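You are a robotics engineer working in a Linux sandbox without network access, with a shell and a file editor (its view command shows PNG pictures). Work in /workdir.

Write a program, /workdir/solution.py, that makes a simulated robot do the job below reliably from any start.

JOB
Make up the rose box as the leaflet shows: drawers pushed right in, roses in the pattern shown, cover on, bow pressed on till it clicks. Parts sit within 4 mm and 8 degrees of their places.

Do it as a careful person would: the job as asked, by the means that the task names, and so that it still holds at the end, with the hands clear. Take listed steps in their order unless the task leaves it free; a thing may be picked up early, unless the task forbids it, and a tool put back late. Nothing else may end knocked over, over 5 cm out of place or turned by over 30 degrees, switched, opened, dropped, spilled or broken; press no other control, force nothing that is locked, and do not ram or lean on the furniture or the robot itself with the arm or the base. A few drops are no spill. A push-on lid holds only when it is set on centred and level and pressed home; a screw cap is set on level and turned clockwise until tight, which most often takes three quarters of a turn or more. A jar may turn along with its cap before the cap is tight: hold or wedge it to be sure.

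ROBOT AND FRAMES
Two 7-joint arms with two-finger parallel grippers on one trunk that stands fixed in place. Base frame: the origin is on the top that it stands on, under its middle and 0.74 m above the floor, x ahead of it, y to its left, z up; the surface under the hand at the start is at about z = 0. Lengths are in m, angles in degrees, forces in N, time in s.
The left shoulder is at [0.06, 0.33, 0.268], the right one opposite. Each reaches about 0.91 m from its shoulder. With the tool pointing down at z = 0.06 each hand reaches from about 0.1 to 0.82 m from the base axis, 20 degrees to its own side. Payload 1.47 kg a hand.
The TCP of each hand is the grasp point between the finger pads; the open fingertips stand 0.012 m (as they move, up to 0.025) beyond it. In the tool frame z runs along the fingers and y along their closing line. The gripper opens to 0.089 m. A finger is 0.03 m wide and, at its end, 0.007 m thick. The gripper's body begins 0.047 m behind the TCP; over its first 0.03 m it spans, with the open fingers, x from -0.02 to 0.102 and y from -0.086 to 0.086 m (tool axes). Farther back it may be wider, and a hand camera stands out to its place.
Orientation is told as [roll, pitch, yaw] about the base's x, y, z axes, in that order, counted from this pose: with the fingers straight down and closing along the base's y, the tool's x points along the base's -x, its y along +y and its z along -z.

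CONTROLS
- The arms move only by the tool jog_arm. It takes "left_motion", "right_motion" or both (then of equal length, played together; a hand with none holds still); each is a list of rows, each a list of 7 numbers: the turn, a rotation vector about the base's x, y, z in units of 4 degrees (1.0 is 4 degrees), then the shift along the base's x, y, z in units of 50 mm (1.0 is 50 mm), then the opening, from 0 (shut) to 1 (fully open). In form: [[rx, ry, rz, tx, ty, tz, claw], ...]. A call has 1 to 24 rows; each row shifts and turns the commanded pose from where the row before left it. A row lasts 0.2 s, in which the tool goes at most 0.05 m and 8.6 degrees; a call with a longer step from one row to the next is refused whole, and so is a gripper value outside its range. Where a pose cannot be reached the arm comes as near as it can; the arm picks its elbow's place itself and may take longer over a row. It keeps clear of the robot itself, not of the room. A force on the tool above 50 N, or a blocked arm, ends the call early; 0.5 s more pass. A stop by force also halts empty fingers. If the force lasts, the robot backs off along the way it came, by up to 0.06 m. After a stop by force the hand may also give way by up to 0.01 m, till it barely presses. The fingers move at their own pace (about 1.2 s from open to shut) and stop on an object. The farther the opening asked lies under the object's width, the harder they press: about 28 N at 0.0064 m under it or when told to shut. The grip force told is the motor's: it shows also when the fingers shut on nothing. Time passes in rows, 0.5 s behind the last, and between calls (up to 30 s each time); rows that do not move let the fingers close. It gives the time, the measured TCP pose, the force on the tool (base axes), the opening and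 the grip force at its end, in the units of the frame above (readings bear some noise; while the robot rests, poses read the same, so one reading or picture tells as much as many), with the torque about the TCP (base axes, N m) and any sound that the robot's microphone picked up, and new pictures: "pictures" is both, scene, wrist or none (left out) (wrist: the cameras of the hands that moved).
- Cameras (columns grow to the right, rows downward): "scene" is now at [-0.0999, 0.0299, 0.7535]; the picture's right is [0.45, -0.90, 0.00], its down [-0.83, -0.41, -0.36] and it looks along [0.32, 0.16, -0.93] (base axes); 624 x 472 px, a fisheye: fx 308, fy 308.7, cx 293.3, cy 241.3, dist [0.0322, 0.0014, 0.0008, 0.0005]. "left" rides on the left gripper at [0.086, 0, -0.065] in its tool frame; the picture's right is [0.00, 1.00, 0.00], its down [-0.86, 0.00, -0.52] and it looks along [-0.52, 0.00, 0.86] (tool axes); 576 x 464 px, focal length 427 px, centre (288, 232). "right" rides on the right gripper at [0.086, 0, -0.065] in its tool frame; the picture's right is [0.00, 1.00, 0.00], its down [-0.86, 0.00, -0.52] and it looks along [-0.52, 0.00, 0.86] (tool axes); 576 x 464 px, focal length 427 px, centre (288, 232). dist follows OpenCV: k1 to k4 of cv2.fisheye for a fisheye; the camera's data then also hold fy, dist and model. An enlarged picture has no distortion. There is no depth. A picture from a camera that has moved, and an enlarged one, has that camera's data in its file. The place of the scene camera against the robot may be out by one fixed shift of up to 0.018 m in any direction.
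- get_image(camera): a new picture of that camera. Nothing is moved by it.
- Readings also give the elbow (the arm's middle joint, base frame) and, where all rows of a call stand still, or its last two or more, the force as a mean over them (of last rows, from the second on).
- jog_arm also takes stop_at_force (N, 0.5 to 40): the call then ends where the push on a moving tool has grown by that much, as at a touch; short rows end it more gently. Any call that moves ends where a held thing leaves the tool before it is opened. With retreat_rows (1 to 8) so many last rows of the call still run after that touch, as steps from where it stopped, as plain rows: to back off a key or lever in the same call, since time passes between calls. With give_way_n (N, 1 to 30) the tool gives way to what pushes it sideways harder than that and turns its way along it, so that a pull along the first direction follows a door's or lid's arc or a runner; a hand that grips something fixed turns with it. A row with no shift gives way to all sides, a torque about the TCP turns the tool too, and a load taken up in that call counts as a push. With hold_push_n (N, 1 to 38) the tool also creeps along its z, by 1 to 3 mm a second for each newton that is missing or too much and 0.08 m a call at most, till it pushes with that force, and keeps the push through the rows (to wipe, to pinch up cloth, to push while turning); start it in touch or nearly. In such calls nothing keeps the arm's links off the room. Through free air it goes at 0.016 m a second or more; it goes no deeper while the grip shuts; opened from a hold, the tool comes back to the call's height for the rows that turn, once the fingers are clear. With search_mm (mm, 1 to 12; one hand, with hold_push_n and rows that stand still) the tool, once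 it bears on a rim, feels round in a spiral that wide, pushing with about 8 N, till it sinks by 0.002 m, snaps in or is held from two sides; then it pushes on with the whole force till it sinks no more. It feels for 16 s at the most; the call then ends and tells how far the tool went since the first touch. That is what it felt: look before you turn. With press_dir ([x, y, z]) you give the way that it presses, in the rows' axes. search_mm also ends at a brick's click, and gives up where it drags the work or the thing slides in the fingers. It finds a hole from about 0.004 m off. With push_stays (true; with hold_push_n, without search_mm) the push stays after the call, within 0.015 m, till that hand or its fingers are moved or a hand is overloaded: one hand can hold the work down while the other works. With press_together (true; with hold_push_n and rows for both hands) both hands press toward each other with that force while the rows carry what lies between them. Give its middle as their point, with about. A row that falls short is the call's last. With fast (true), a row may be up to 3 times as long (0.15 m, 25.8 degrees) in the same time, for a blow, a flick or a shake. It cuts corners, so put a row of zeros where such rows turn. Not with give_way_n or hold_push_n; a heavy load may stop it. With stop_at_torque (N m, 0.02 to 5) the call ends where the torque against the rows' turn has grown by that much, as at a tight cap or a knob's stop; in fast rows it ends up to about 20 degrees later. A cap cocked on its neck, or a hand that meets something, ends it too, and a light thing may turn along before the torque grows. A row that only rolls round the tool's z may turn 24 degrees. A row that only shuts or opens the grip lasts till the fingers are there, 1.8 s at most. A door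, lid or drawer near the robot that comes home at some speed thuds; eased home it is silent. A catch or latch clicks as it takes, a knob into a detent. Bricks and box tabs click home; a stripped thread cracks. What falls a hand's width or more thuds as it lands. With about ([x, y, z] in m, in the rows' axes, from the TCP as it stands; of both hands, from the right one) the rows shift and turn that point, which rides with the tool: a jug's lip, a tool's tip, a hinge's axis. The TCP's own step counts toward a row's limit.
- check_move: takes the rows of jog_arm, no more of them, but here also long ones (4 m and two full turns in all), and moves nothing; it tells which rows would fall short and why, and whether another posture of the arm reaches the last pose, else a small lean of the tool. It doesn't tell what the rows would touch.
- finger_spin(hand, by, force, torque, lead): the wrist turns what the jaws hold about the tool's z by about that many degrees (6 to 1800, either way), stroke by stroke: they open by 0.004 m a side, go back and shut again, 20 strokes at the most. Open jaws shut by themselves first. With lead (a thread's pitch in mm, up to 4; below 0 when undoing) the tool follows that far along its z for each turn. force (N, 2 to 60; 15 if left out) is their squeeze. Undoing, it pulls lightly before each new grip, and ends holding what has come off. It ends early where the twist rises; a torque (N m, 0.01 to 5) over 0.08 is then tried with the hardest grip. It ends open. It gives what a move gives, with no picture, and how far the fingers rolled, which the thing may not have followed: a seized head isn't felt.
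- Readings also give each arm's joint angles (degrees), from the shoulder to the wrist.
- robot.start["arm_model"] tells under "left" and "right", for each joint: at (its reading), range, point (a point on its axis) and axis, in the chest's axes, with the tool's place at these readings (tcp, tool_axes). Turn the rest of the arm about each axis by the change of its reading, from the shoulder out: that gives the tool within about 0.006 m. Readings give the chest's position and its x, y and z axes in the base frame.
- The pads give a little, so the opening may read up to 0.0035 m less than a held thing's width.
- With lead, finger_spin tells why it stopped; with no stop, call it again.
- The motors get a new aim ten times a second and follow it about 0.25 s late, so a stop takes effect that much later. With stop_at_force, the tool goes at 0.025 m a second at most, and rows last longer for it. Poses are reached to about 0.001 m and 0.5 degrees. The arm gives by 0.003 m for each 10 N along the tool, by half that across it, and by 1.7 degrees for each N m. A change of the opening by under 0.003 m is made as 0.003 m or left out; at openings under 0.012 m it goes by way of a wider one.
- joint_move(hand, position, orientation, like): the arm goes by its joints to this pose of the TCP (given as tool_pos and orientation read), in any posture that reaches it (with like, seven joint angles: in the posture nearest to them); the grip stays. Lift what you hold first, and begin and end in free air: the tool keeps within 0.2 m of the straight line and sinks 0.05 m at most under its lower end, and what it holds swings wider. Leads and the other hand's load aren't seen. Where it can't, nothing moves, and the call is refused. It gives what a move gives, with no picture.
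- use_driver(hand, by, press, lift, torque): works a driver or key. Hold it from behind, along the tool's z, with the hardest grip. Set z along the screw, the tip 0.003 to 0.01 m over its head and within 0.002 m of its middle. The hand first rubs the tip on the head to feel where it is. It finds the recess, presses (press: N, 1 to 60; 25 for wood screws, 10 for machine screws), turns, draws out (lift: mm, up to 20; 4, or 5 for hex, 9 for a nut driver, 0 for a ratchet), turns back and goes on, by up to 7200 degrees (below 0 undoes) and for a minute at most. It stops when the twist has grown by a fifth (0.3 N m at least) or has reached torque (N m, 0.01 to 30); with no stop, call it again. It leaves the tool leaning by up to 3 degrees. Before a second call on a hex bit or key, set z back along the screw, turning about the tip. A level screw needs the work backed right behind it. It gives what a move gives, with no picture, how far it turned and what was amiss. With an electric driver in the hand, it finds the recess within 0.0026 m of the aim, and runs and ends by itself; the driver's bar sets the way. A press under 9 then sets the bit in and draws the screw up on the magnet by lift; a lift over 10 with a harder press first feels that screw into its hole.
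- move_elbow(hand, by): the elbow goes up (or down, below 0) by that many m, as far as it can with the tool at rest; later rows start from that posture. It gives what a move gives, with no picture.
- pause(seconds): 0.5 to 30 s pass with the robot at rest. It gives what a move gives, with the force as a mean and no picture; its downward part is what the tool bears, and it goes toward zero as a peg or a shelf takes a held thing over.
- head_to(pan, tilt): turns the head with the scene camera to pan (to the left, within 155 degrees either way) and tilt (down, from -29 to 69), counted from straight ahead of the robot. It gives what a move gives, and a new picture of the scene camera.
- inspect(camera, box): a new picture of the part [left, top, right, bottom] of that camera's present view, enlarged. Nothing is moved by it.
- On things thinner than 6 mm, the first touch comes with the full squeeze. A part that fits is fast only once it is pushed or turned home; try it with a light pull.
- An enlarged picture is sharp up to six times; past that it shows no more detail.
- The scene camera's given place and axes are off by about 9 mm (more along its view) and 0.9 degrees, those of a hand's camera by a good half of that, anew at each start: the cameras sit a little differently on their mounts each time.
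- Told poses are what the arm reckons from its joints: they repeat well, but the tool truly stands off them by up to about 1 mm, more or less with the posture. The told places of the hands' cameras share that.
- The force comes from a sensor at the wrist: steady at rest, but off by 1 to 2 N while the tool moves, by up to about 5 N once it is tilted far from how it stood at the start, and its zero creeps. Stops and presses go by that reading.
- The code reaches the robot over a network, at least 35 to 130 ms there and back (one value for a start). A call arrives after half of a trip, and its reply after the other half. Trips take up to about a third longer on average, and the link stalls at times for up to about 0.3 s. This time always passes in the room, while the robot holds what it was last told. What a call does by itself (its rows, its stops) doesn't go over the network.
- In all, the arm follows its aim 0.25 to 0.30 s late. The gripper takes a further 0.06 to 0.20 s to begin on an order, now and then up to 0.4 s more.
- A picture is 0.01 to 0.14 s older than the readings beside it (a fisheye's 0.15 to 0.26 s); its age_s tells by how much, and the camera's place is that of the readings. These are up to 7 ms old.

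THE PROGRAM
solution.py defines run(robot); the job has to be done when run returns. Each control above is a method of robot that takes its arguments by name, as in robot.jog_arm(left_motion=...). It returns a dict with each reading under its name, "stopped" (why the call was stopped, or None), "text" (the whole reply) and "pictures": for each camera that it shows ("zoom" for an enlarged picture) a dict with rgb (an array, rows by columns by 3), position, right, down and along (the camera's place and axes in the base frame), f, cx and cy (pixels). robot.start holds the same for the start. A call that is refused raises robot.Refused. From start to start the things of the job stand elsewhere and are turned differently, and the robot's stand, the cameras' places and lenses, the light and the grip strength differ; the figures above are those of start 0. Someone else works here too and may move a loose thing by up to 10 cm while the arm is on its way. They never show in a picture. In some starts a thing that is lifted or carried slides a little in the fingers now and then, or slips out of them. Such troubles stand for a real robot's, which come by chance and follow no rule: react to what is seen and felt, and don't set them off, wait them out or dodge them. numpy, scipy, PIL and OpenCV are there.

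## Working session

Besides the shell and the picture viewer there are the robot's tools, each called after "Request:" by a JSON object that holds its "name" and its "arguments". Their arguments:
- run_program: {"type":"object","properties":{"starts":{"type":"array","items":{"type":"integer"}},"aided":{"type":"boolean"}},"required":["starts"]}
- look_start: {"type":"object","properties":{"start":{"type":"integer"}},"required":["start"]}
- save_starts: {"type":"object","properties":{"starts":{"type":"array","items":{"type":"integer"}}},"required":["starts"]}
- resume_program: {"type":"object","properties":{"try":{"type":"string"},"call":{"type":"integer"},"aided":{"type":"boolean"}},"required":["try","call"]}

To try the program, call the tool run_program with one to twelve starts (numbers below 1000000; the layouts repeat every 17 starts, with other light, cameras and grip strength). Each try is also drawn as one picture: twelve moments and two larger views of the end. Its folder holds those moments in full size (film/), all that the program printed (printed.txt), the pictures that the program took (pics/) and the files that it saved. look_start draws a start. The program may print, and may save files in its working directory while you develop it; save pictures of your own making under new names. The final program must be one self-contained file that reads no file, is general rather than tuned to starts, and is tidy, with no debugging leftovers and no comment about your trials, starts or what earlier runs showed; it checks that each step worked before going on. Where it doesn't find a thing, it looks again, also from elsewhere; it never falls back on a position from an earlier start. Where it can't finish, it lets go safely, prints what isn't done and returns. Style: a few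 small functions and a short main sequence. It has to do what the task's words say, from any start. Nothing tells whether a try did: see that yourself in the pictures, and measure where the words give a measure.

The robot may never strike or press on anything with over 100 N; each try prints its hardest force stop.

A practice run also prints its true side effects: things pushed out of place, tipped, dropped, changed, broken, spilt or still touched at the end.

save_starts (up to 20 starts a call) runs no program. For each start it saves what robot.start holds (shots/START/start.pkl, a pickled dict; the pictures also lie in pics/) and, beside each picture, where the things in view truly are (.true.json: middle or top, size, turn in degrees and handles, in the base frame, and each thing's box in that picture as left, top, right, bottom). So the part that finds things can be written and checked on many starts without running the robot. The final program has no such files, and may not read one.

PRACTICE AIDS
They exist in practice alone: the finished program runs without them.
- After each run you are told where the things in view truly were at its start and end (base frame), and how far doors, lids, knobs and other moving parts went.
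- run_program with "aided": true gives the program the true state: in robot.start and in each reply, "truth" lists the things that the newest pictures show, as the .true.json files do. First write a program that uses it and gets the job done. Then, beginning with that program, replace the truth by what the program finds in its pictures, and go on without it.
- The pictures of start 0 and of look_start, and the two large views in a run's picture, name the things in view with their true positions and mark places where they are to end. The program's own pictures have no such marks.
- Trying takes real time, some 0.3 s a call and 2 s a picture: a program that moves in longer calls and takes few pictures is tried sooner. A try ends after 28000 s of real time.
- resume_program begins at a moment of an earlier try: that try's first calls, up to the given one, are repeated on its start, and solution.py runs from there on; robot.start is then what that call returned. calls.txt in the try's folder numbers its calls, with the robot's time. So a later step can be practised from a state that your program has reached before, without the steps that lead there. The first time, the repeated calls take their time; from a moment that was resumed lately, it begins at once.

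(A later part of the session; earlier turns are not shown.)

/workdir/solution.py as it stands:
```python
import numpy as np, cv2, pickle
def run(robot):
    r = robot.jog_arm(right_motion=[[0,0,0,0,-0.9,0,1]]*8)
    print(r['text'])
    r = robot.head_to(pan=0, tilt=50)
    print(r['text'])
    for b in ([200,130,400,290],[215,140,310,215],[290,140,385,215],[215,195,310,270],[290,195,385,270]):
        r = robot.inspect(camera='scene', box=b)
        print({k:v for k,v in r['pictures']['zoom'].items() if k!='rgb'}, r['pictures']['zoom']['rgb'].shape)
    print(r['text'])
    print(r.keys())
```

```bash
cd /workdir; ls -R runs/002_start0; cat runs/002_start0/calls.txt; head -c 1200 runs/002_start0/printed.txt
```

```text
runs/002_start0:
calls.txt
film
film.png
pics
printed.txt
solution.py

runs/002_start0/film:
00_0s.png
01_0s.png
02_0s.png
03_4s.png
04_4s.png
05_4s.png
06_4s.png
07_4s.png
08_4s.png
09_5s.png
10_5s.png
11_5s.png

runs/002_start0/pics:
000_left.json
000_left.png
000_right.json
000_right.png
000_scene.json
000_scene.png
002_scene.json
002_scene.png
003_zoom.json
003_zoom.png
004_zoom.json
004_zoom.png
005_zoom.json
005_zoom.png
006_zoom.json
006_zoom.png
007_zoom.json
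007_zoom.png
1 3.0 s jog_arm
2 4.4 s head_to
3 4.5 s inspect
4 4.7 s inspect
5 4.8 s inspect
6 4.9 s inspect
7 5.0 s inspect
time: 3.0
left_tool_pos: [0.3869, 0.3601, 0.309]
left_orientation: [0.0, 0.1, 0.0]
left_ft_force: [-0.2, 0.1, 0.1]
left_ft_torque: [-0.01, -0.03, 0.0]
left_finger_gap: 0.0888
left_grasp_force: 0.1
left_joint angles: [-53.4, -38.3, 35.3, 130.0, 21.1, 83.3, 153.1]
left_elbow: [-0.0039, 0.1931, 0.5251]
right_tool_pos: [0.3182, -0.3989, 0.3753]
right_orientation: [0.0, -0.1, 0.0]
right_ft_force: [-0.1, -0.2, -0.2]
right_ft_torque: [0.04, -0.01, 0.0]
right_finger_gap: 0.0888
right_grasp_force: 0.1
right_joint angles: [40.8, -51.1, -30.1, 125.1, -23.4, 100.8, -163.8]
right_elbow: [-0.074, -0.48, 0.4879]
right joints allow a turn about the tool's z of: [360.0, -80.0]
chest position: [0.0, 0.0, 0.268]
chest axes: [[1.0, 0.0, 0.0], [0.0, 1.0, 0.0], [0.0, 0.0, 1.0]]
head pan, tilt: [26.4, 68.8]
time: 4.4
left_tool_pos: [0.3869, 0.3601, 0.309]
left_orientation: [0.0, 0.1, 0.0]
left_ft_force: [-0.1, 0.1, 0.2]
left_ft_torque: [-0.01, -0.02, 0.0]
left_finger_gap: 0.0888
left_grasp_force: 0.1
left_joint angles: [-53.4, -38.3, 35.3, 130.0, 21.1, 83.3, 153.1]
left_elbow: [-0.0039, 0.1931, 0.5251]
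right_tool_pos: [0.3181, -0.399, 0.3753]
right_orientation: [0.0, -0.1, 0.0]
right_ft_force: [0.0, -0.2
```

View /workdir/runs/002_start0/pics/003_zoom.png

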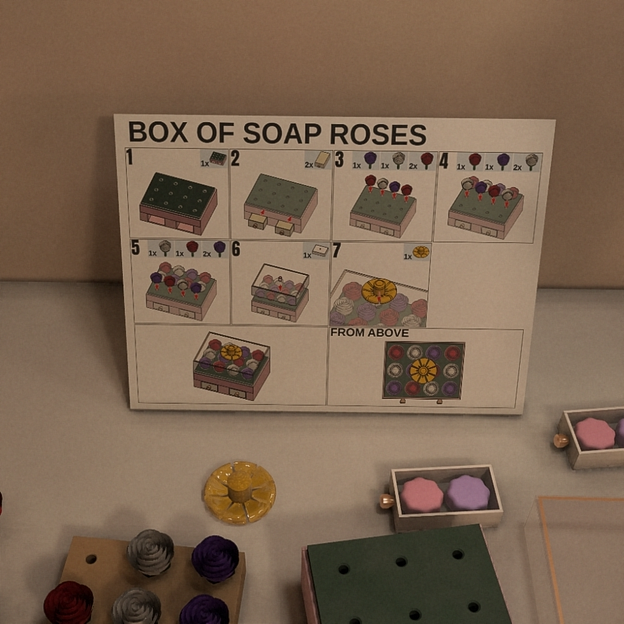

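```bash
cd /workdir; python3 -c "
import cv2, numpy as np
ims=[cv2.imread(f'runs/002_start0/pics/00{i}_zoom.png') for i in range(4,8)]
cv2.imwrite('tmp/a.png',np.vstack([np.hstack(ims[:2]),np.hstack(ims[2:])]))
"
```

```text
(no output)
```

View /workdir/tmp/a.png

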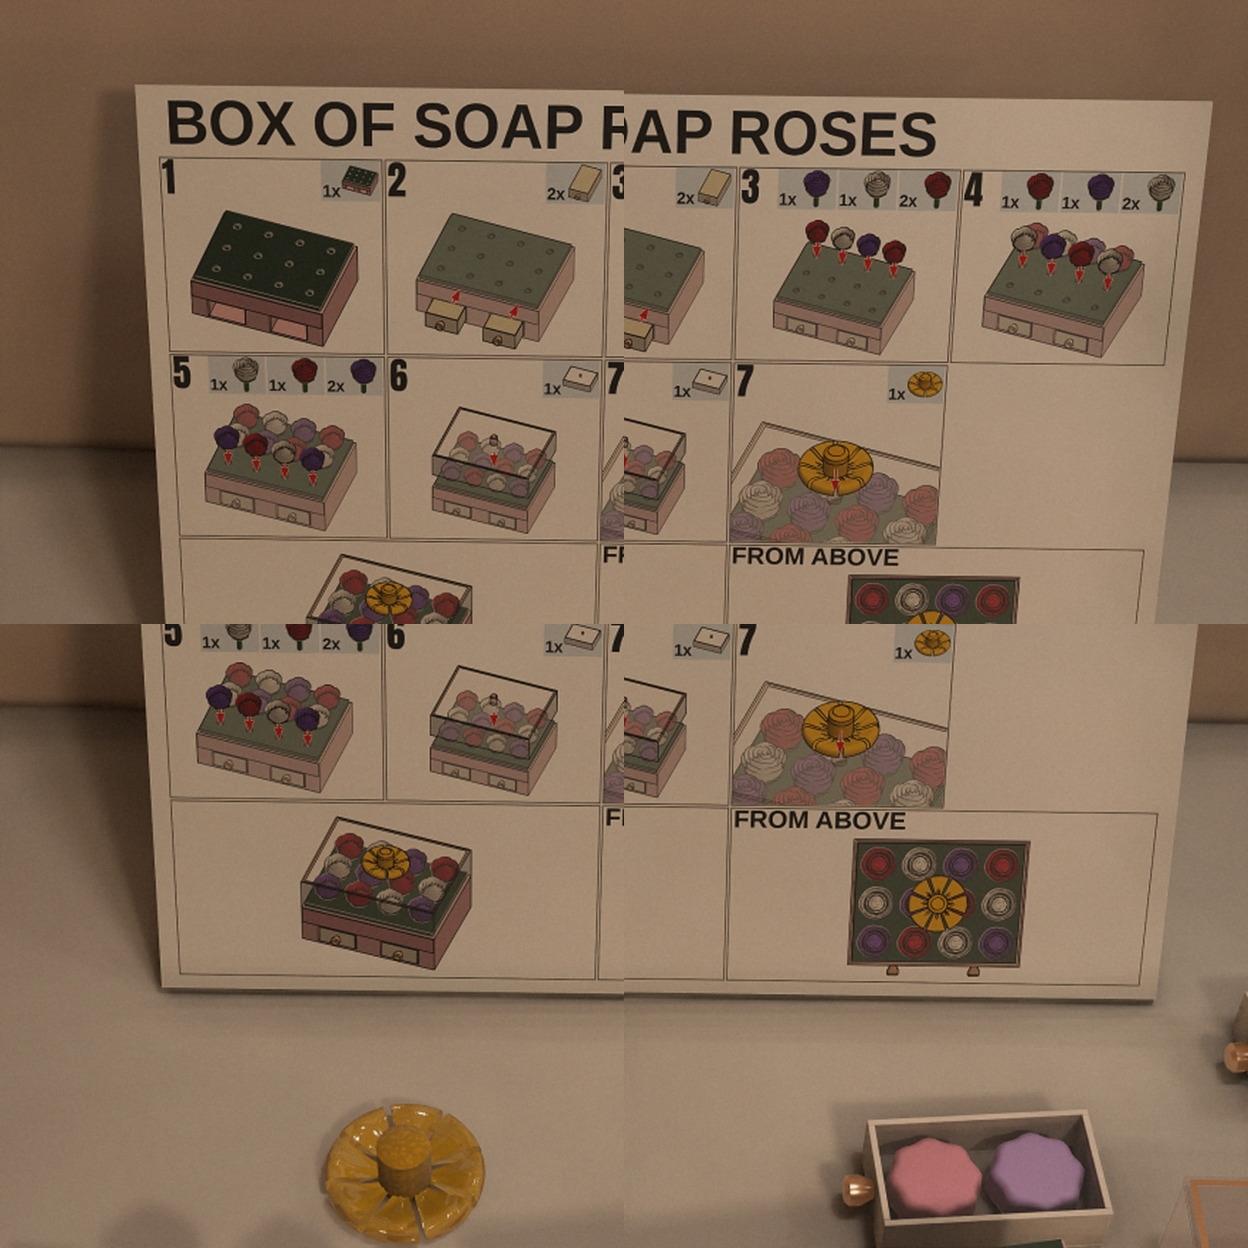

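```bash
cd /workdir; mkdir -p dev; cat > dev/xlib.py <<'EOF'
import numpy as np, cv2, pickle, json, time
from scipy.spatial.transform import Rotation as Rot
R0 = np.diag([-1., 1., -1.])
def rot(axis, deg):
    a = np.asarray(axis, float); return Rot.from_rotvec(a/np.linalg.norm(a)*np.radians(deg)).as_matrix()
def toolR(yaw=0, pitch=0, roll=0):
    return Rot.from_euler('xyz', [roll, pitch, yaw], degrees=True).as_matrix() @ R0
CAM_T = np.array([0.086, 0, -0.065])
class X:
    def __init__(s, robot):
        s.robot = robot; s.st = dict(robot.start); s.grip = {'left':1,'right':1}; s.log=[]
        for h in s.grip: s.grip[h]=min(1,s.st[h+'_finger_gap']/0.0888)
    def upd(s, r):
        s.st.update({k:v for k,v in r.items() if k!='pictures'}); return r
    def pos(s, h): return np.array(s.st[h+'_tool_pos'])
    def R(s, h):
        o = s.st[h+'_orientation']; return toolR(o[2], o[1], o[0])
    def rows(s, h, p, R=None, grip=None, step=0.045, ang=8):
        p0, Rc = s.pos(h), s.R(h)
        p = p0 if p is None else np.asarray(p,float)
        rv = np.zeros(3) if R is None else Rot.from_matrix(R @ Rc.T).as_rotvec(degrees=True)
        n = int(max(1, np.ceil(np.linalg.norm(p-p0)/step), np.ceil(np.linalg.norm(rv)/ang)))
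        if grip is not None: s.grip[h]=grip
        return [[*map(float,rv/n/4), *map(float,(p-p0)/n/0.05), float(s.grip[h])]]*n
    def go(s, h, p=None, R=None, grip=None, step=0.045, ang=8, settle=0, v=True, **kw):
        rows = s.rows(h,p,R,grip,step,ang)+[[0]*6+[float(s.grip[h])]]*settle
        for i in range(0,len(rows),24):
            r = s.upd(s.robot.jog_arm(**{h+'_motion':rows[i:i+24]}, **kw))
            if r['stopped']: break
        if v: s.say(h, r, p)
        return r
    def say(s,h,r,p=None):
        extra=[l for l in r['text'].split('\n') if not l.startswith(('left','right','chest','head','time'))]
        print(f"t={r['time']} {h} tgt={None if p is None else np.round(p,4)} pos={r[h+'_tool_pos']} o={r[h+'_orientation']} F={r[h+'_ft_force']} T={r[h+'_ft_torque']} gap={r[h+'_finger_gap']} gf={r[h+'_grasp_force']} q={r[h+'_joint angles']} stop={r['stopped']} {extra}")
    def look(s, h, target, dist, yaw, elev):
        """camera looks at target from dist, heading yaw, elev deg below horizontal"""
        R = toolR(yaw, elev-59.0)
        d = rot([0,0,1],yaw) @ np.array([np.cos(np.radians(elev)),0,-np.sin(np.radians(elev))])
        c = np.asarray(target)-d*dist
        s.go(h, c-R@CAM_T, R, settle=1)
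    def pic(s, cam, tag='', box=None):
        r = s.robot.get_image(camera=cam) if box is None else s.robot.inspect(camera=cam, box=box)
        p = dict(r['pictures'][cam if box is None else 'zoom'])
        p.update(tag=tag, cam=cam, truth=r.get('truth'))
        if cam!='scene': p.update(tp=s.pos(cam), tR=s.R(cam))
        s.log.append(p); return p
    def save(s, name='log.pkl'):
        pickle.dump(s.log, open(name,'wb'))
    def things(s, name):
        t=s.st['truth']; t=t['things'] if isinstance(t,dict) else t
        return [x for x in t if name in x['name']]
EOF
cat > dev/e1.py <<'EOF'
def run(robot):
    x = X(robot)
    print(type(robot.start['truth']), str(robot.start['truth'])[:600])
    b = np.array(x.things('rose box')[0]['centre'])
    x.go('left', [0.35,0.40,0.35])
    h='right'
    x.look(h, b+[0,0,0.03], 0.30, 0, 90); x.pic(h,'top')
    x.look(h, b+[0,0,0.03], 0.30, 90, 90); x.pic(h,'top90')
    x.look(h, b+[0,0,0.0], 0.30, 90, 45); x.pic(h,'side90'); x.pic(h,'z',[144,116,432,348])
    x.go(h,[0.3,-0.2,0.3],toolR(0))
    x.look(h, [0.302,-0.296,0.07], 0.28, 0, 90); x.pic(h,'cover')
    x.look(h, [0.302,-0.296,0.07], 0.25, 0, 55); x.pic(h,'cover'); x.pic(h,'z',[240,184,336,280])
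    x.look(h, [0.429,-0.133,0.02], 0.22, 0, 90); x.pic(h,'drawer')
    x.look(h, [0.438,0.062,0.02], 0.22, 0, 90); x.pic(h,'bow')
    x.go(h,[0.3,-0.3,0.35],toolR(0))
    h='left'
    x.look(h, [0.25,0.15,0.05], 0.3, 0, 90); x.pic(h,'rack')
    x.go(h,[0.35,0.25,0.3],toolR(-90))
    x.look(h, b+[0,0,0.0], 0.35, -90, 50); x.pic(h,'side-90'); x.pic(h,'z',[144,116,432,348])
    x.go(h,[0.35,0.25,0.3],toolR(0))
    x.look(h, [0.392,0.299,0.03], 0.25, 0, 40); x.pic(h,'rose'); x.pic(h,'z',[208,152,368,312])
    x.save()
EOF
cat dev/xlib.py dev/e1.py > solution.py
```

```text
(no output)
```

Request:
{"name": "run_program", "arguments": {"starts": [0], "aided": true}}

```text
start 0: the program ran to its end; ended at 37 s after 29 calls; force stops 0; side effects: none; picture: runs/003_start0/film.png
truly, at the start (base frame, m): rose box middle [0.251, -0.096, 0.037], turned 9.0 degrees; soap drawer middle [0.429, -0.133, 0.015], turned -175.0 degrees; soap drawer middle [0.508, -0.317, 0.015], turned -174.0 degrees; soap rose middle [0.392, 0.299, 0.031], turned 35.0 degrees; soap rose middle [0.34, 0.134, 0.038], turned -95.0 degrees; soap rose middle [0.335, 0.076, 0.038], turned -95.0 degrees; soap rose middle [0.288, 0.197, 0.038], turned -95.0 degrees; soap rose middle [0.283, 0.14, 0.038], turned -95.0 degrees; soap rose middle [0.277, 0.082, 0.038], turned -95.0 degrees; soap rose middle [0.225, 0.145, 0.038], turned -95.0 degrees; soap rose middle [0.219, 0.087, 0.038], turned -95.0 degrees; soap rose middle [0.306, 0.283, 0.031], turned -19.0 degrees; soap rose middle [0.167, 0.15, 0.038], turned -95.0 degrees; soap rose middle [0.162, 0.093, 0.038], turned -95.0 degrees; clear cover middle [0.302, -0.296, 0.037], turned -1.0 degrees; dotted bow middle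 [0.438, 0.062, 0.015], turned 39.0 degrees
truly, at the end (base frame, m): rose box middle [0.251, -0.096, 0.037], turned 9.0 degrees; soap drawer middle [0.429, -0.133, 0.015], turned -175.0 degrees; soap drawer middle [0.508, -0.317, 0.015], turned -174.0 degrees; soap rose middle [0.392, 0.299, 0.031], turned 35.0 degrees; soap rose middle [0.34, 0.134, 0.038], turned -95.0 degrees; soap rose middle [0.335, 0.076, 0.038], turned -95.0 degrees; soap rose middle [0.288, 0.197, 0.038], turned -95.0 degrees; soap rose middle [0.283, 0.14, 0.038], turned -95.0 degrees; soap rose middle [0.277, 0.082, 0.038], turned -95.0 degrees; soap rose middle [0.225, 0.145, 0.038], turned -95.0 degrees; soap rose middle [0.219, 0.087, 0.038], turned -95.0 degrees; soap rose middle [0.306, 0.283, 0.031], turned -19.0 degrees; soap rose middle [0.167, 0.15, 0.038], turned -95.0 degrees; soap rose middle [0.162, 0.093, 0.038], turned -95.0 degrees; clear cover middle [0.302, -0.296, 0.037], turned -1.0 degrees; dotted bow middle [0.438, 0.062, 0.015], turned 39.0 degrees
2069] pos=[0.2499, -0.2039, 0.2085] o=[0.2, -13.0, 89.9] F=[-0.5, -0.2, -0.6] T=[0.05, -0.05, -0.02] gap=0.0888 gf=0.1 q=[115.6, -116.1, -43.4, 157.3, -56.0, 118.1, -175.6] stop=None []
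t=12.9 right tgt=[ 0.3 -0.2  0.3] pos=[0.3012, -0.2009, 0.2999] o=[0.1, 0.5, -0.2] F=[-0.3, 0.0, -0.1] T=[0.0, -0.03, 0.01] gap=0.0888 gf=0.1 q=[109.6, -73.3, -42.2, 135.0, -41.8, 107.3, -99.9] stop=None []
t=14.7 right tgt=[ 0.3422 -0.296   0.25  ] pos=[0.3419, -0.2961, 0.2504] o=[0.0, 30.9, 0.0] F=[-0.8, -0.7, -0.8] T=[0.09, -0.03, -0.04] gap=0.0888 gf=0.1 q=[109.0, -78.3, -63.7, 118.5, -36.9, 122.4, -113.8] stop=None []
t=16.7 right tgt=[ 0.2489 -0.296   0.2159] pos=[0.2492, -0.2959, 0.2156] o=[-0.1, -4.1, 0.2] F=[0.2, -0.1, 0.1] T=[0.01, 0.02, 0.01] gap=0.0888 gf=0.1 q=[86.0, -98.3, -37.6, 159.5, -45.6, 112.9, -109.4] stop=None []
t=19.1 right tgt=[ 0.4692 -0.133   0.14  ] pos=[0.4691, -0.1328, 0.1396] o=[-0.3, 31.1, -0.1] F=[-0.5, -0.9, -1.3] T=[0.1, 0.04, -0.05] gap=0.0888 gf=0.1 q=[145.1, -77.7, -86.3, 92.5, -50.0, 108.7, -116.4] stop=None []
t=21.0 right tgt=[0.4782 0.062  0.14  ] pos=[0.477, 0.0341, 0.1405] o=[0.3, 31.1, 0.3] F=[-0.4, -0.8, -0.9] T=[0.1, 0.01, -0.05] gap=0.0888 gf=0.1 q=[175.5, -77.3, -92.1, 65.9, -49.1, 107.0, -113.5] stop=None []
t=23.9 right tgt=[ 0.3  -0.3   0.35] pos=[0.2991, -0.3003, 0.3493] o=[0.0, -0.2, -0.4] F=[-0.1, -0.1, -0.1] T=[0.01, -0.01, 0.01] gap=0.0888 gf=0.2 q=[102.6, -80.7, -32.9, 128.6, -40.1, 123.1, -107.7] stop=None []
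t=26.1 left tgt=[0.2902 0.15   0.25  ] pos=[0.2897, 0.1494, 0.2501] o=[0.2, 31.0, 0.0] F=[-0.2, -0.1, 0.5] T=[0.02, -0.09, 0.0] gap=0.0888 gf=0.1 q=[-65.9, -56.6, 65.9, 121.3, 40.9, 120.2, 163.0] stop=None []
t=29.3 left tgt=[0.35 0.25 0.3 ] pos=[0.3507, 0.2512, 0.3004] o=[-0.1, -0.2, -90.5] F=[0.0, 0.0, 0.0] T=[0.01, 0.0, 0.01] gap=0.0888 gf=0.0 q=[-37.6, -47.0, 36.3, 134.7, 25.9, 86.6, 76.8] stop=None []
t=31.3 left tgt=[0.251  0.0339 0.2544] pos=[0.2503, 0.0335, 0.2544] o=[-0.1, -8.6, -89.6] F=[0.4, 0.0, -0.3] T=[0.01, 0.07, 0.0] gap=0.0888 gf=0.2 q=[-22.0, -61.8, 52.4, 137.2, 52.8, 89.5, 101.0] stop=None []
t=34.5 left tgt=[0.35 0.25 0.3 ] pos=[0.3503, 0.2504, 0.3008] o=[-0.3, -0.2, 0.2] F=[-0.1, 0.0, 0.2] T=[0.0, -0.03, 0.0] gap=0.0888 gf=0.1 q=[-58.7, -61.7, 44.4, 132.9, 38.7, 97.9, 152.7] stop=None []
t=36.9 left tgt=[0.303  0.299  0.1572] pos=[0.3036, 0.2981, 0.156] o=[0.3, -19.1, -0.4] F=[0.2, 0.1, -0.4] T=[0.0, 0.01, 0.0] gap=0.0888 gf=0.0 q=[-10.7, -72.1, 28.9, 179.2, 32.7, 54.1, 167.6] stop=None []
```

```bash
cd /workdir; ls runs/003_start0 runs/003_start0/pics | head -60 | tr '\n' ' '; head -c 1500 runs/003_start0/printed.txt; cat > dev/mont.py <<'EOF'
import sys, cv2, numpy as np, glob
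def montage(ims, cols, w=None, labels=None):
    w = w or ims[0].shape[1]
    ims=[cv2.resize(i,(w,int(i.shape[0]*w/i.shape[1])),interpolation=cv2.INTER_AREA if w<i.shape[1] else cv2.INTER_CUBIC) for i in ims]
    H=max(i.shape[0] for i in ims)
    ims=[np.pad(i,((0,H-i.shape[0]),(0,0),(0,0))) for i in ims]
    if labels:
        for i,l in zip(ims,labels): cv2.putText(i,str(l),(3,14),0,0.45,(0,255,255),1)
    while len(ims)%cols: ims.append(np.zeros_like(ims[0]))
    return np.vstack([np.hstack(ims[i:i+cols]) for i in range(0,len(ims),cols)])
if __name__=='__main__':
    cols=int(sys.argv[1]); w=int(sys.argv[2]); fs=sys.argv[3:]
    cv2.imwrite('/workdir/tmp/a.png',montage([cv2.imread(f) for f in fs],cols,w,[f.split('/')[1][:14]+' '+f.split('/')[-1][:-4] for f in fs]))
EOF
python3 dev/mont.py 3 576 $(ls runs/003_start0/pics/*.png | grep -v 000_ | head -9)
```

```text
runs/003_start0: calls.txt film film.png log.pkl pics printed.txt solution.py  runs/003_start0/pics: 000_left.json 000_left.png 000_right.json 000_right.png 000_scene.json 000_scene.png 003_right.json 003_right.png 006_right.json 006_right.png 008_right.json 008_right.png 009_zoom.json 009_zoom.png 013_right.json 013_right.png 015_right.json 015_right.png 016_zoom.json 016_zoom.png 019_right.json 019_right.png 021_right.json 021_right.png 025_left.json 025_left.png 029_left.json 029_left.png 030_zoom.json 030_zoom.png 034_left.json 034_left.png 035_zoom.json 035_zoom.png <class 'list'> [{'name': 'rose box', 'centre': [0.251, -0.096, 0.037], 'size': [0.212, 0.162, 0.074], 'yaw': 9.0, 'tilt': 0, 'foot_top_z': [0.0, 0.074]}, {'name': 'soap drawer', 'centre': [0.429, -0.133, 0.015], 'size': [0.056, 0.113, 0.029], 'yaw': -175.0, 'tilt': 0, 'foot_top_z': [0.0, 0.029]}, {'name': 'soap drawer', 'centre': [0.508, -0.317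, 0.015], 'size': [0.056, 0.113, 0.029], 'yaw': -174.0, 'tilt': 0, 'foot_top_z': [0.0, 0.029]}, {'name': 'soap rose', 'centre': [0.392, 0.299, 0.031], 'size': [0.04, 0.04, 0.062], 'yaw': 35.0, 'tilt': 0, 'foot_top_z': [0.0, 0.063]}, {'name': 'soap rose', 'centre': [0.3
t=1.0 left tgt=[0.35 0.4  0.35] pos=[0.3493, 0.4002, 0.3498] o=[-0.1, 0.0, 0.0] F=[0.0, -0.4, 0.0] T=[0.06, 0.01, 0.0] gap=0.0888 gf=0.1 q=[-54.1, -40.8, 26.5, 127.4, 17.0, 90.3, 146.7] stop=None []
t=2.8 right tgt=[ 0.2912 -0.096   0.267 ] pos=[0.2911, -0.0962, 0.2668] o=[-0.1, 31.1, 0.0] F=[-1.0, -0.7, -1.1] T=[0.09, -0.03, -0.04] gap=0.0888 gf=0.0 q=[39.1, -7.6, -5.9, 119.1, 15.8, 95.0, -148.9] stop=None []
t=7.8 right tgt=[ 0.251  -0.0558  0.267 ] pos=[0.2513, -0.0559, 0.2671] o=[0.0, 30.7, 90.0] F=[0.4, 0.1, 0.3] T=[0.01, 0.04, -0.04] gap=0.0888 gf=0.0 q=[166.4, -55.5, -70.7, 110.4, -42.7, 123.0, -163.2] stop=None []
t=9.7 right tgt=[ 0.251  -0.209   0.2069] pos=[0.2499, -0.2039, 0.2085] o=[0.2, -13.0, 89.9] F=[-0.5, -0.2, -0.6] T=[0.05, -0.05, -0.02] gap=0.0888 gf=0.1 q=[115.6, -116.1, -43.4, 157.3, -56.0, 118.1, -175.6] stop=None []
t=12.9 right tgt=[ 0.3 -0.2  0.3
```

View /workdir/tmp/a.png

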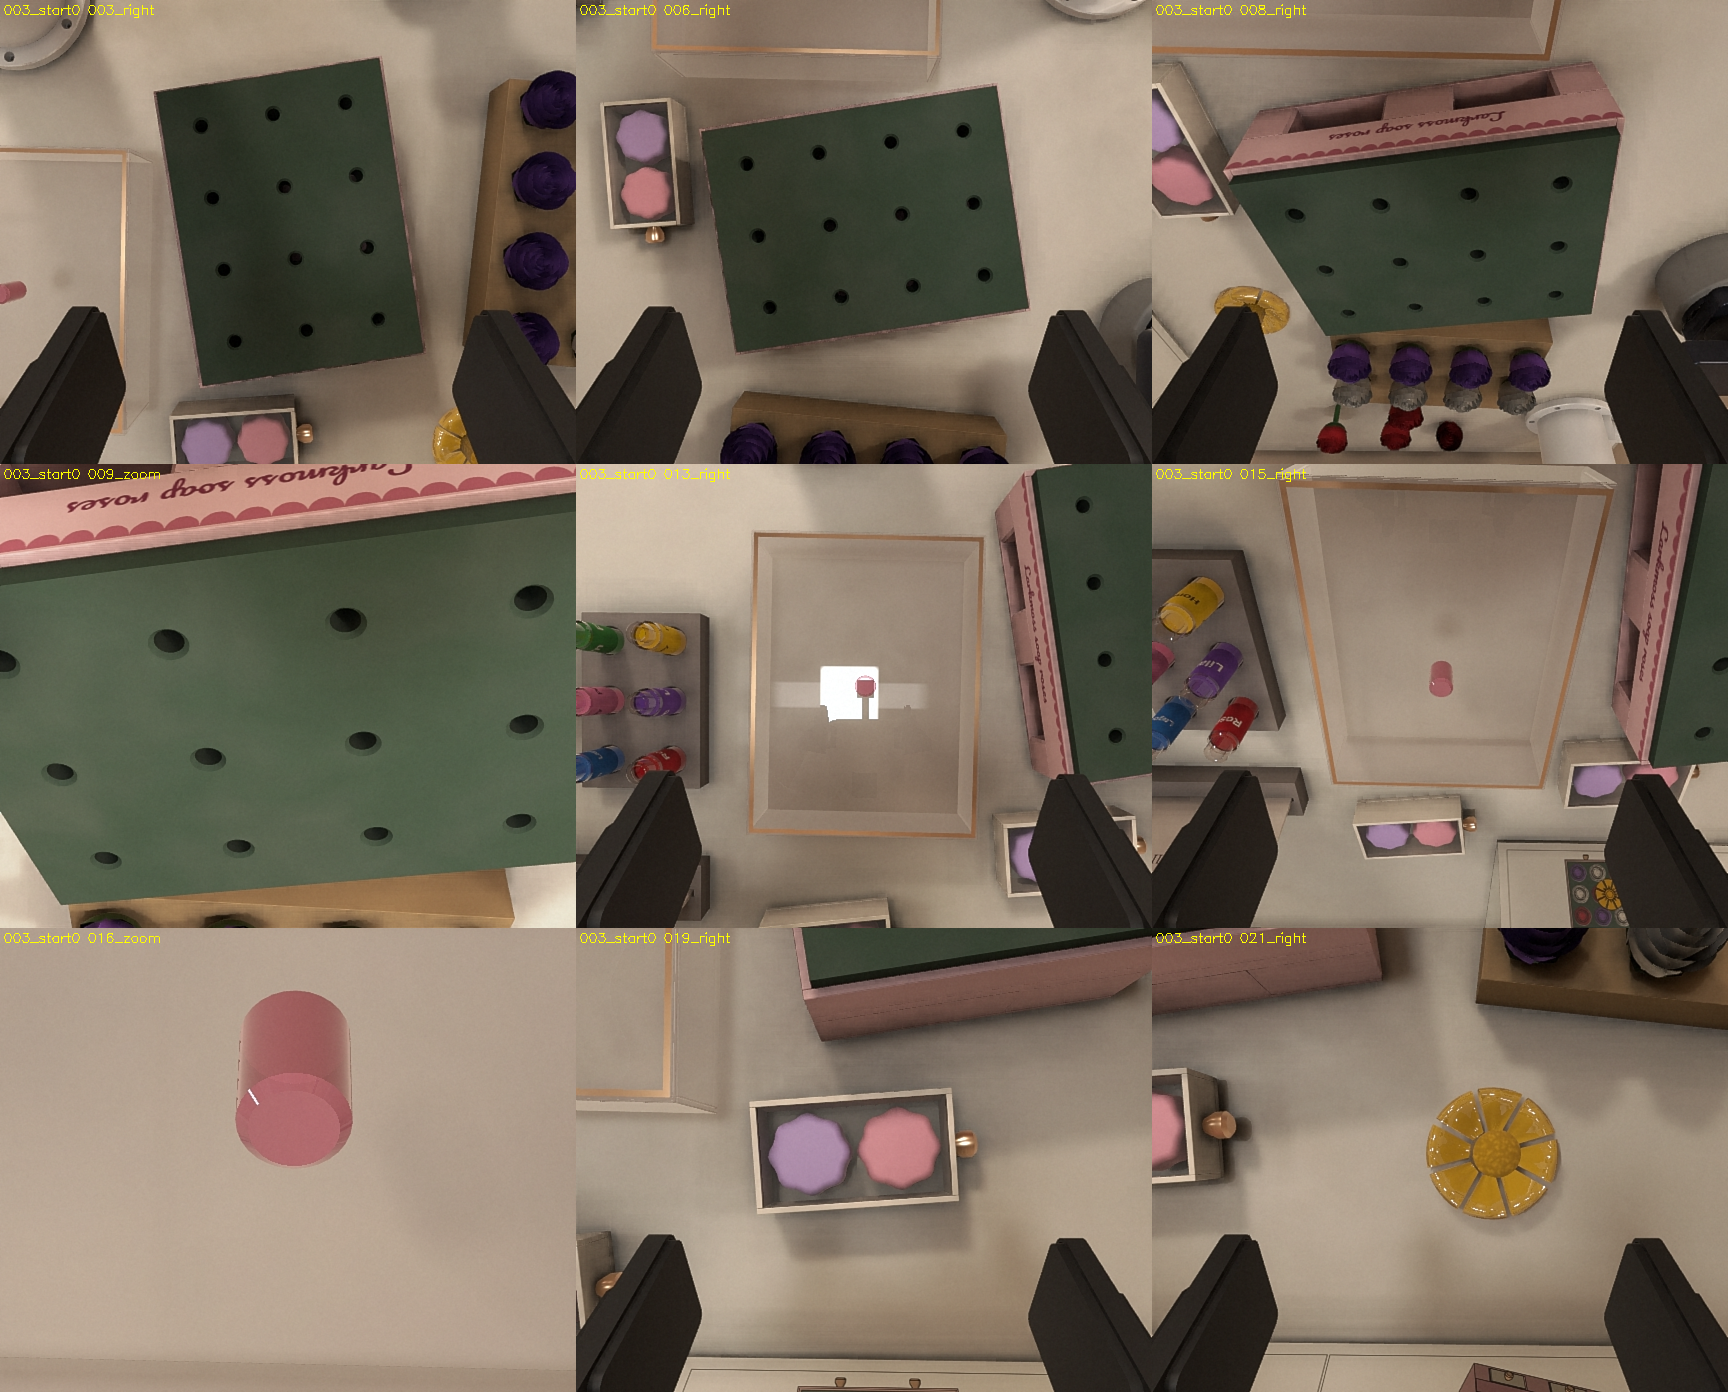

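```bash
cd /workdir; python3 dev/mont.py 3 576 $(ls runs/003_start0/pics/*.png | grep -v 000_ | tail -5)
```

```text
(no output)
```

View /workdir/tmp/a.png

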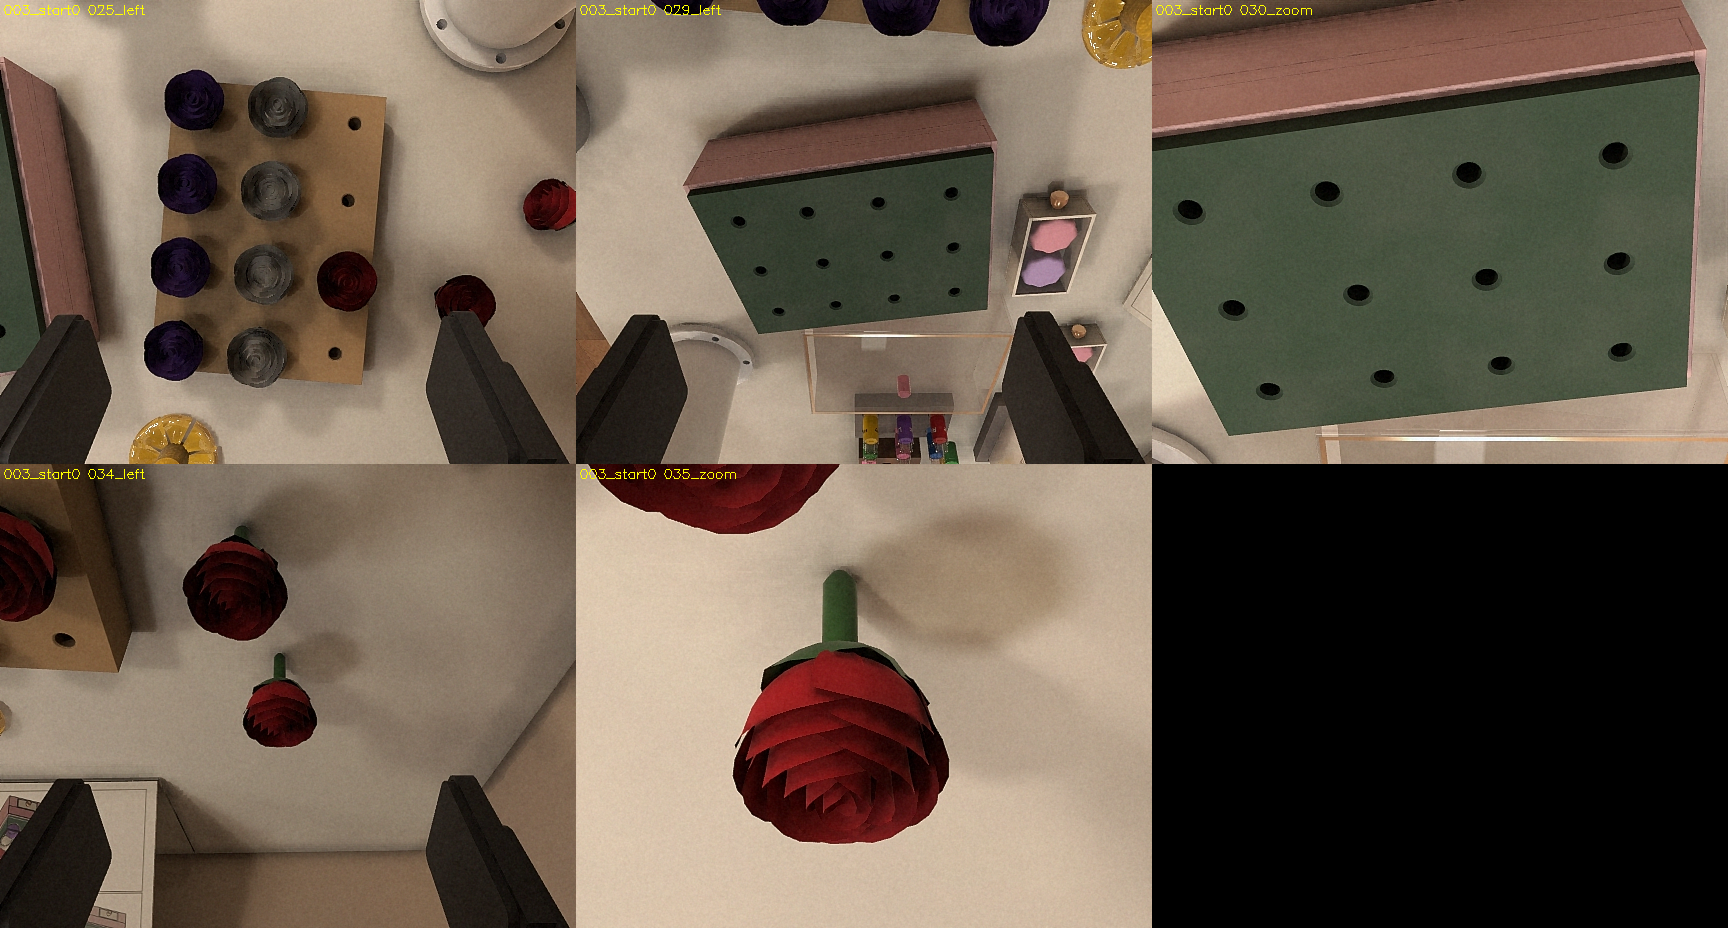

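View /workdir/runs/003_start0/film.png

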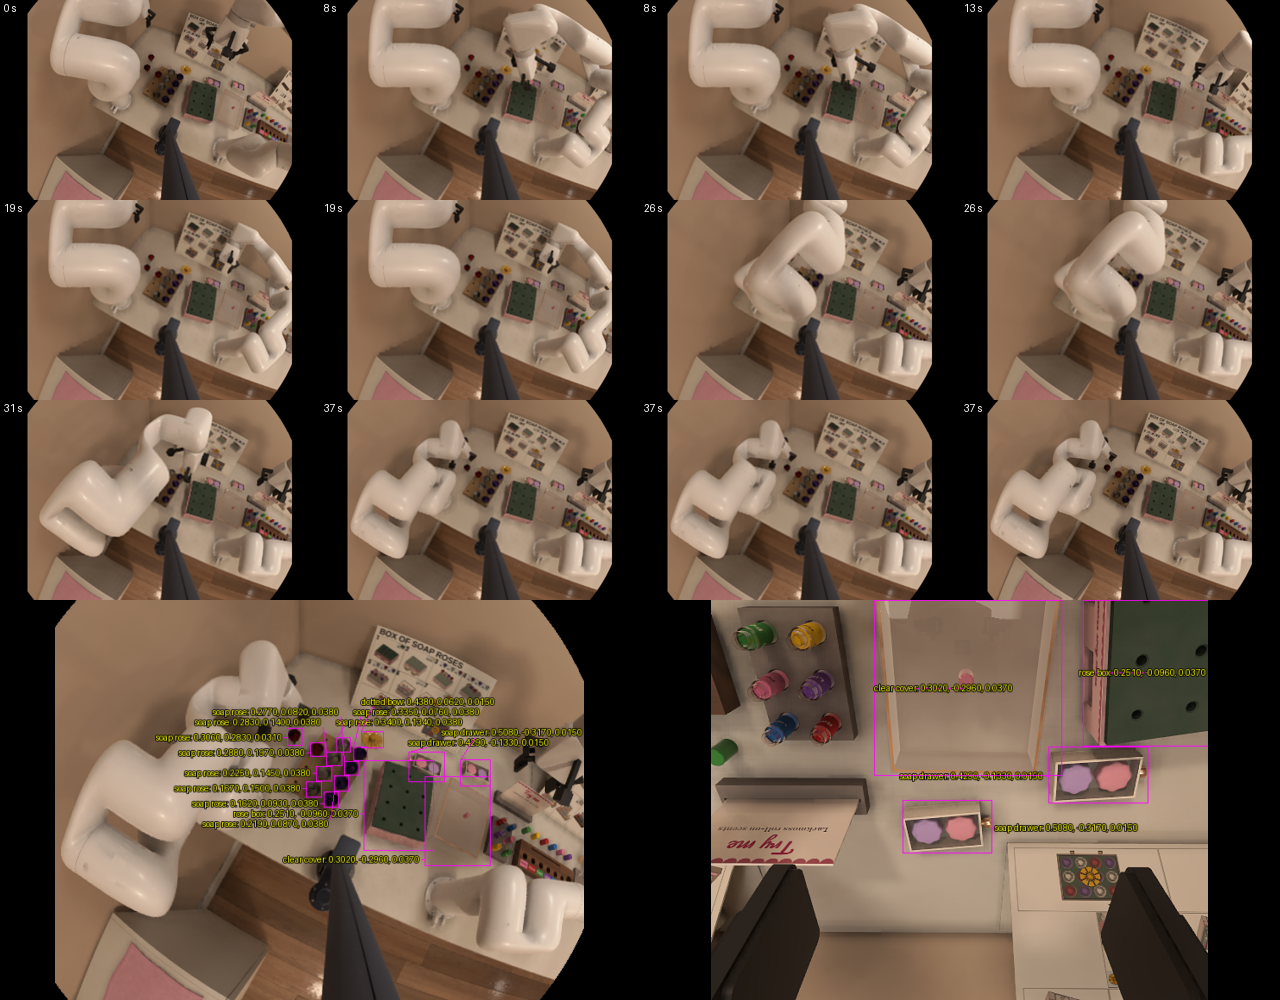

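```bash
cd /workdir; cat > dev/kin0.py <<'EOF'
import pickle, numpy as np
from scipy.spatial.transform import Rotation as Rot
np.set_printoptions(precision=4, suppress=True)
for st in (0,5,9):
  s=pickle.load(open(f'shots/{st}/start.pkl','rb'))
  for h in ('left','right'):
    m=s['arm_model'][h]
    P=np.array(m['point']); A=np.array(m['axis']); tcp=np.array(m['tcp']); T=np.array(m['tool_axes']).T
    d=-np.array(m['at'])
    R=np.eye(3); t=np.zeros(3); out=[]
    for p,a,q in zip(P,A,d):
        out.append((R@p+t,R@a))
        Q=Rot.from_rotvec(a/np.linalg.norm(a)*np.radians(q)).as_matrix()
        t=R@(p-Q@p)+t; R=R@Q
    print(st,h,m['at'])
    if st==0:
        for o in out: print('  ',*o)
        print(R@tcp+t, (R@T).ravel())
EOF
python3 dev/kin0.py; python3 -c "
import pickle
for i in range(17):
    s=pickle.load(open(f'/workdir/shots/{i}/start.pkl','rb')); print(i,s['left_joint angles'],s['left_elbow'],s['left_orientation'],s['right_joint angles'],s['right_orientation'])"
```

```text
0 left [-53.36, -38.29, 35.34, 130.02, 21.1, 83.35, 153.12]
   [0.06 0.33 0.  ] [ 0.  0. -1.]
   [0.06 0.33 0.  ] [0. 1. 0.]
   [0.06   0.3299 0.293 ] [-0.  0. -1.]
   [0.1125 0.33   0.293 ] [-0.  1. -0.]
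   [0.035  0.33   0.6354] [ 0.  0. -1.]
   [0.035  0.33   0.6354] [ 0.0001  1.     -0.0001]
   [-0.041   0.33    0.7324] [-0.0001 -0.     -1.    ]
[-0.041   0.33    0.8822] [-1.     -0.      0.0001  0.     -1.      0.      0.0001  0.      1.    ]
0 right [42.76, -16.82, 4.61, 109.93, 1.33, 86.79, -132.89]
   [ 0.06 -0.33  0.  ] [0. 0. 1.]
   [ 0.06 -0.33  0.  ] [-0.0001  1.      0.    ]
   [ 0.06   -0.3301  0.293 ] [ 0.     -0.0001  1.    ]
   [ 0.1125 -0.3301  0.293 ] [-0.0001  1.     -0.    ]
   [ 0.035  -0.33    0.6355] [-0.  0.  1.]
   [ 0.035  -0.33    0.6355] [-0.0001  1.     -0.0001]
   [-0.041  -0.33    0.7325] [-0.0001  0.0001  1.    ]
[-0.041  -0.33    0.8823] [-1.      0.0001 -0.0001 -0.0001 -1.      0.0001 -0.0001  0.0001  1.    ]
5 left [-88.64, -15.27, -0.16, 120.12, -0.04, 75.12, 91.23]
5 right [47.54, 9.4, 4.49, 82.29, -0.73, 88.32, -128.01]
9 left [-53.06, -43.65, 31.42, 127.99, 21.1, 91.03, 151.22]
9 right [36.92, -9.21, 3.37, 112.95, 0.6, 76.13, -139.93]
0 [-53.4, -38.3, 35.3, 130.0, 21.1, 83.4, 153.1] [-0.0039, 0.1931, 0.5251] [0.0, 0.1, 0.0] [42.8, -16.8, 4.6, 109.9, 1.3, 86.8, -132.9] [0.0, 0.0, 0.0]
1 [19.2, -28.8, -5.1, 127.6, -2.5, 81.0, -164.8] [-0.0291, 0.366, 0.5501] [-0.1, -0.1, 0.1] [35.4, -10.0, 4.0, 107.1, 0.7, 82.8, -140.8] [0.0, 0.0, 0.1]
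2 [16.3, -28.0, -9.7, 131.8, -4.7, 76.0, -171.2] [-0.0259, 0.364, 0.551] [0.0, 0.1, 0.0] [83.3, -19.1, -50.1, 117.1, -15.0, 75.9, -141.4] [0.0, 0.0, 0.0]
3 [-38.7, -43.8, 27.4, 128.2, 18.6, 92.0, 162.6] [-0.0569, 0.205, 0.512] [0.0, 0.0, 0.1] [42.2, -17.5, 4.7, 110.2, 1.4, 87.3, -133.3] [0.0, 0.0, 0.0]
4 [-45.6, -23.3, 9.6, 122.7, 3.9, 80.4, 142.7] [0.0189, 0.275, 0.558] [-0.1, 0.1, 0.1] [45.0, 6.1, 5.1, 88.7, -0.5, 85.0, -129.8] [0.1, 0.0, 0.0]
5 [-88.6, -15.3, -0.2, 120.1, 0.0, 75.1, 91.2] [0.0589, 0.3031, 0.5649] [0.0, 0.0, 0.0] [47.5, 9.4, 4.5, 82.3, -0.7, 88.3, -128.0] [0.0, 0.0, 0.0]
6 [-50.1, -27.9, 35.7, 114.1, 15.8, 89.3, 162.1] [0.02, 0.2341, 0.5469] [0.0, 0.1, 0.0] [2.8, 8.3, 25.6, 99.6, -3.7, 73.0, -150.7] [0.0, 0.0, 0.0]
7 [-35.4, -34.7, 16.8, 127.3, 9.5, 86.3, 157.9] [-0.0341, 0.245, 0.537] [0.0, 0.0, 0.0] [46.2, 6.4, 4.5, 94.6, -0.5, 79.0, -129.2] [0.0, 0.0, 0.0]
8 [-34.4, -33.9, 17.0, 127.9, 9.4, 84.8, 159.0] [-0.0319, 0.2491, 0.539] [0.0, 0.0, 0.0] [45.0, 5.0, 4.3, 90.2, -0.4, 84.9, -130.6] [-0.1, 0.1, 0.0]
9 [-53.1, -43.7, 31.4, 128.0, 21.1, 91.0, 151.2] [-0.0199, 0.1779, 0.511] [0.0, 0.0, 0.0] [36.9, -9.2, 3.4, 112.9, 0.6, 76.1, -139.9] [0.1, -0.1, 0.1]
10 [-43.5, -34.3, 24.1, 131.6, 13.5, 80.6, 154.5] [-0.0159, 0.228, 0.537] [0.0, 0.0, 0.0] [39.0, -17.1, 7.7, 111.0, 2.1, 86.0, -133.8] [-0.1, -0.1, 0.1]
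11 [14.2, -39.6, 3.9, 127.0, 2.5, 92.5, -162.7] [-0.083, 0.362, 0.527] [0.0, 0.0, 0.0] [37.7, -11.0, 1.5, 116.3, 0.3, 74.7, -141.0] [0.0, 0.0, 0.0]
12 [-47.1, -45.7, 37.7, 130.0, 26.2, 89.1, 160.8] [-0.0399, 0.176, 0.502] [-0.2, 0.0, -0.1] [47.5, -8.3, -18.4, 117.1, -2.8, 70.9, -149.7] [0.0, 0.1, 0.0]
13 [-56.6, -33.0, 47.7, 127.4, 24.4, 77.3, 160.5] [0.0208, 0.2, 0.533] [-0.1, -0.1, 0.1] [29.5, 2.5, 5.8, 107.0, -0.3, 70.5, -144.6] [0.0, -0.1, 0.0]
14 [-48.8, -47.3, 28.7, 123.6, 20.7, 99.1, 154.9] [-0.042, 0.175, 0.5011] [0.3, 0.0, -0.2] [26.3, -2.5, 5.4, 111.6, 0.3, 70.9, -148.4] [0.0, 0.0, 0.0]
15 [-50.4, -24.8, 17.2, 114.8, 7.1, 89.0, 145.2] [0.023, 0.261, 0.555] [0.0, 0.1, 0.1] [34.8, 12.7, 8.2, 81.2, -1.8, 86.2, -137.1] [0.0, 0.0, 0.0]
16 [21.6, -26.5, -5.7, 127.8, -2.6, 78.6, -162.9] [-0.0159, 0.3659, 0.5538] [0.0, 0.0, 0.0] [35.7, -9.6, 4.1, 116.6, 0.6, 73.0, -140.5] [-0.1, 0.0, 0.1]
```

```bash
cd /workdir; cat >> dev/xlib.py <<'EOF'

def rodr(a, t):
    K = np.array([[0,-a[2],a[1]],[a[2],0,-a[0]],[-a[1],a[0],0]])
    return np.eye(3)+np.sin(t)*K+(1-np.cos(t))*K@K
class Kin:
    def __init__(s, start, h):
        m=start['arm_model'][h]; s.P=np.array(m['point'])+start['chest position']; s.A=np.array(m['axis']); s.A/=np.linalg.norm(s.A,axis=1)[:,None]
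        s.tcp=np.array(m['tcp'])+start['chest position']; s.T=np.array(m['tool_axes']).T; s.at=np.array(m['at']); s.rng=np.array(m['range']); s.h=h
    def fk(s,q):
        R=np.eye(3); t=np.zeros(3); P=[];A=[]
        for p,a,d in zip(s.P,s.A,np.radians(q-s.at)):
            P.append(R@p+t); A.append(R@a); Q=rodr(a,d); t=R@(p-Q@p)+t; R=R@Q
        return R@s.tcp+t, R@s.T, np.array(P), np.array(A)
    def ik(s,p,R,q0,w=np.array([0.1,0.1,1,0.1,0.5,0.1,0.02]),pref=None,it=60):
        q=np.array(q0,float); pref=np.array([0,0,0,100,0,80,0.]) if pref is None else pref
        for i in range(it):
            pp,RR,P,A=s.fk(q)
            e=np.r_[p-pp,0.3*Rot.from_matrix(R@RR.T).as_rotvec()]
            J=np.vstack([np.cross(A,pp-P).T,0.3*A.T])
            Ji=J.T@np.linalg.inv(J@J.T+1e-4*np.eye(6))
            dq=Ji@e+(np.eye(7)-Ji@J)@(w*np.radians(pref-q))*(0.5 if i<it-8 else 0)
            dq=np.degrees(dq); dq*=min(1,25/np.abs(dq).max()); q+=dq
            for j in (0,2,4,6): q[j]=(q[j]+180)%360-180
            q=np.clip(q,s.rng[:,0]-5,s.rng[:,1]+5)
        return q,np.linalg.norm(e)
def jm(x,h,p,R,like=None):
    k=Kin(x.robot.start,h); p=np.asarray(p,float)
    if like is None:
        sg=1 if h=='right' else -1
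        hd=np.degrees(np.arctan2(p[1]-k.P[0][1],p[0]-k.P[0][0]))*sg
        like,e=k.ik(p,R,[hd,0,0,100,0,80,0])
    o=Rot.from_matrix(R@R0).as_euler('xyz',degrees=True)
    try:
        r=x.upd(x.robot.joint_move(hand=h,position=list(map(float,p)),orientation=list(map(float,o)),like=list(map(float,like))))
    except x.robot.Refused as ex:
        print('REFUSED',ex, np.round(like)); return None
    print('like',np.round(like),end=' '); x.say(h,r,p); return r
EOF
cat > dev/e2.py <<'EOF'
def run(robot):
    x = X(robot)
    jm(x,'right',[0.3,-0.55,0.42],toolR(-45))
    jm(x,'left',[0.33,0.33,0.45],toolR(20))
    r=x.upd(robot.head_to(pan=15,tilt=58))
    x.pic('scene','all')
    for bx in ([60,120,260,320],[220,120,420,320],[380,120,580,320],[140,260,340,460]):
        x.pic('scene','z',bx)
    x.save()
EOF
cat dev/xlib.py dev/e2.py > solution.py
```

```text
(no output)
```

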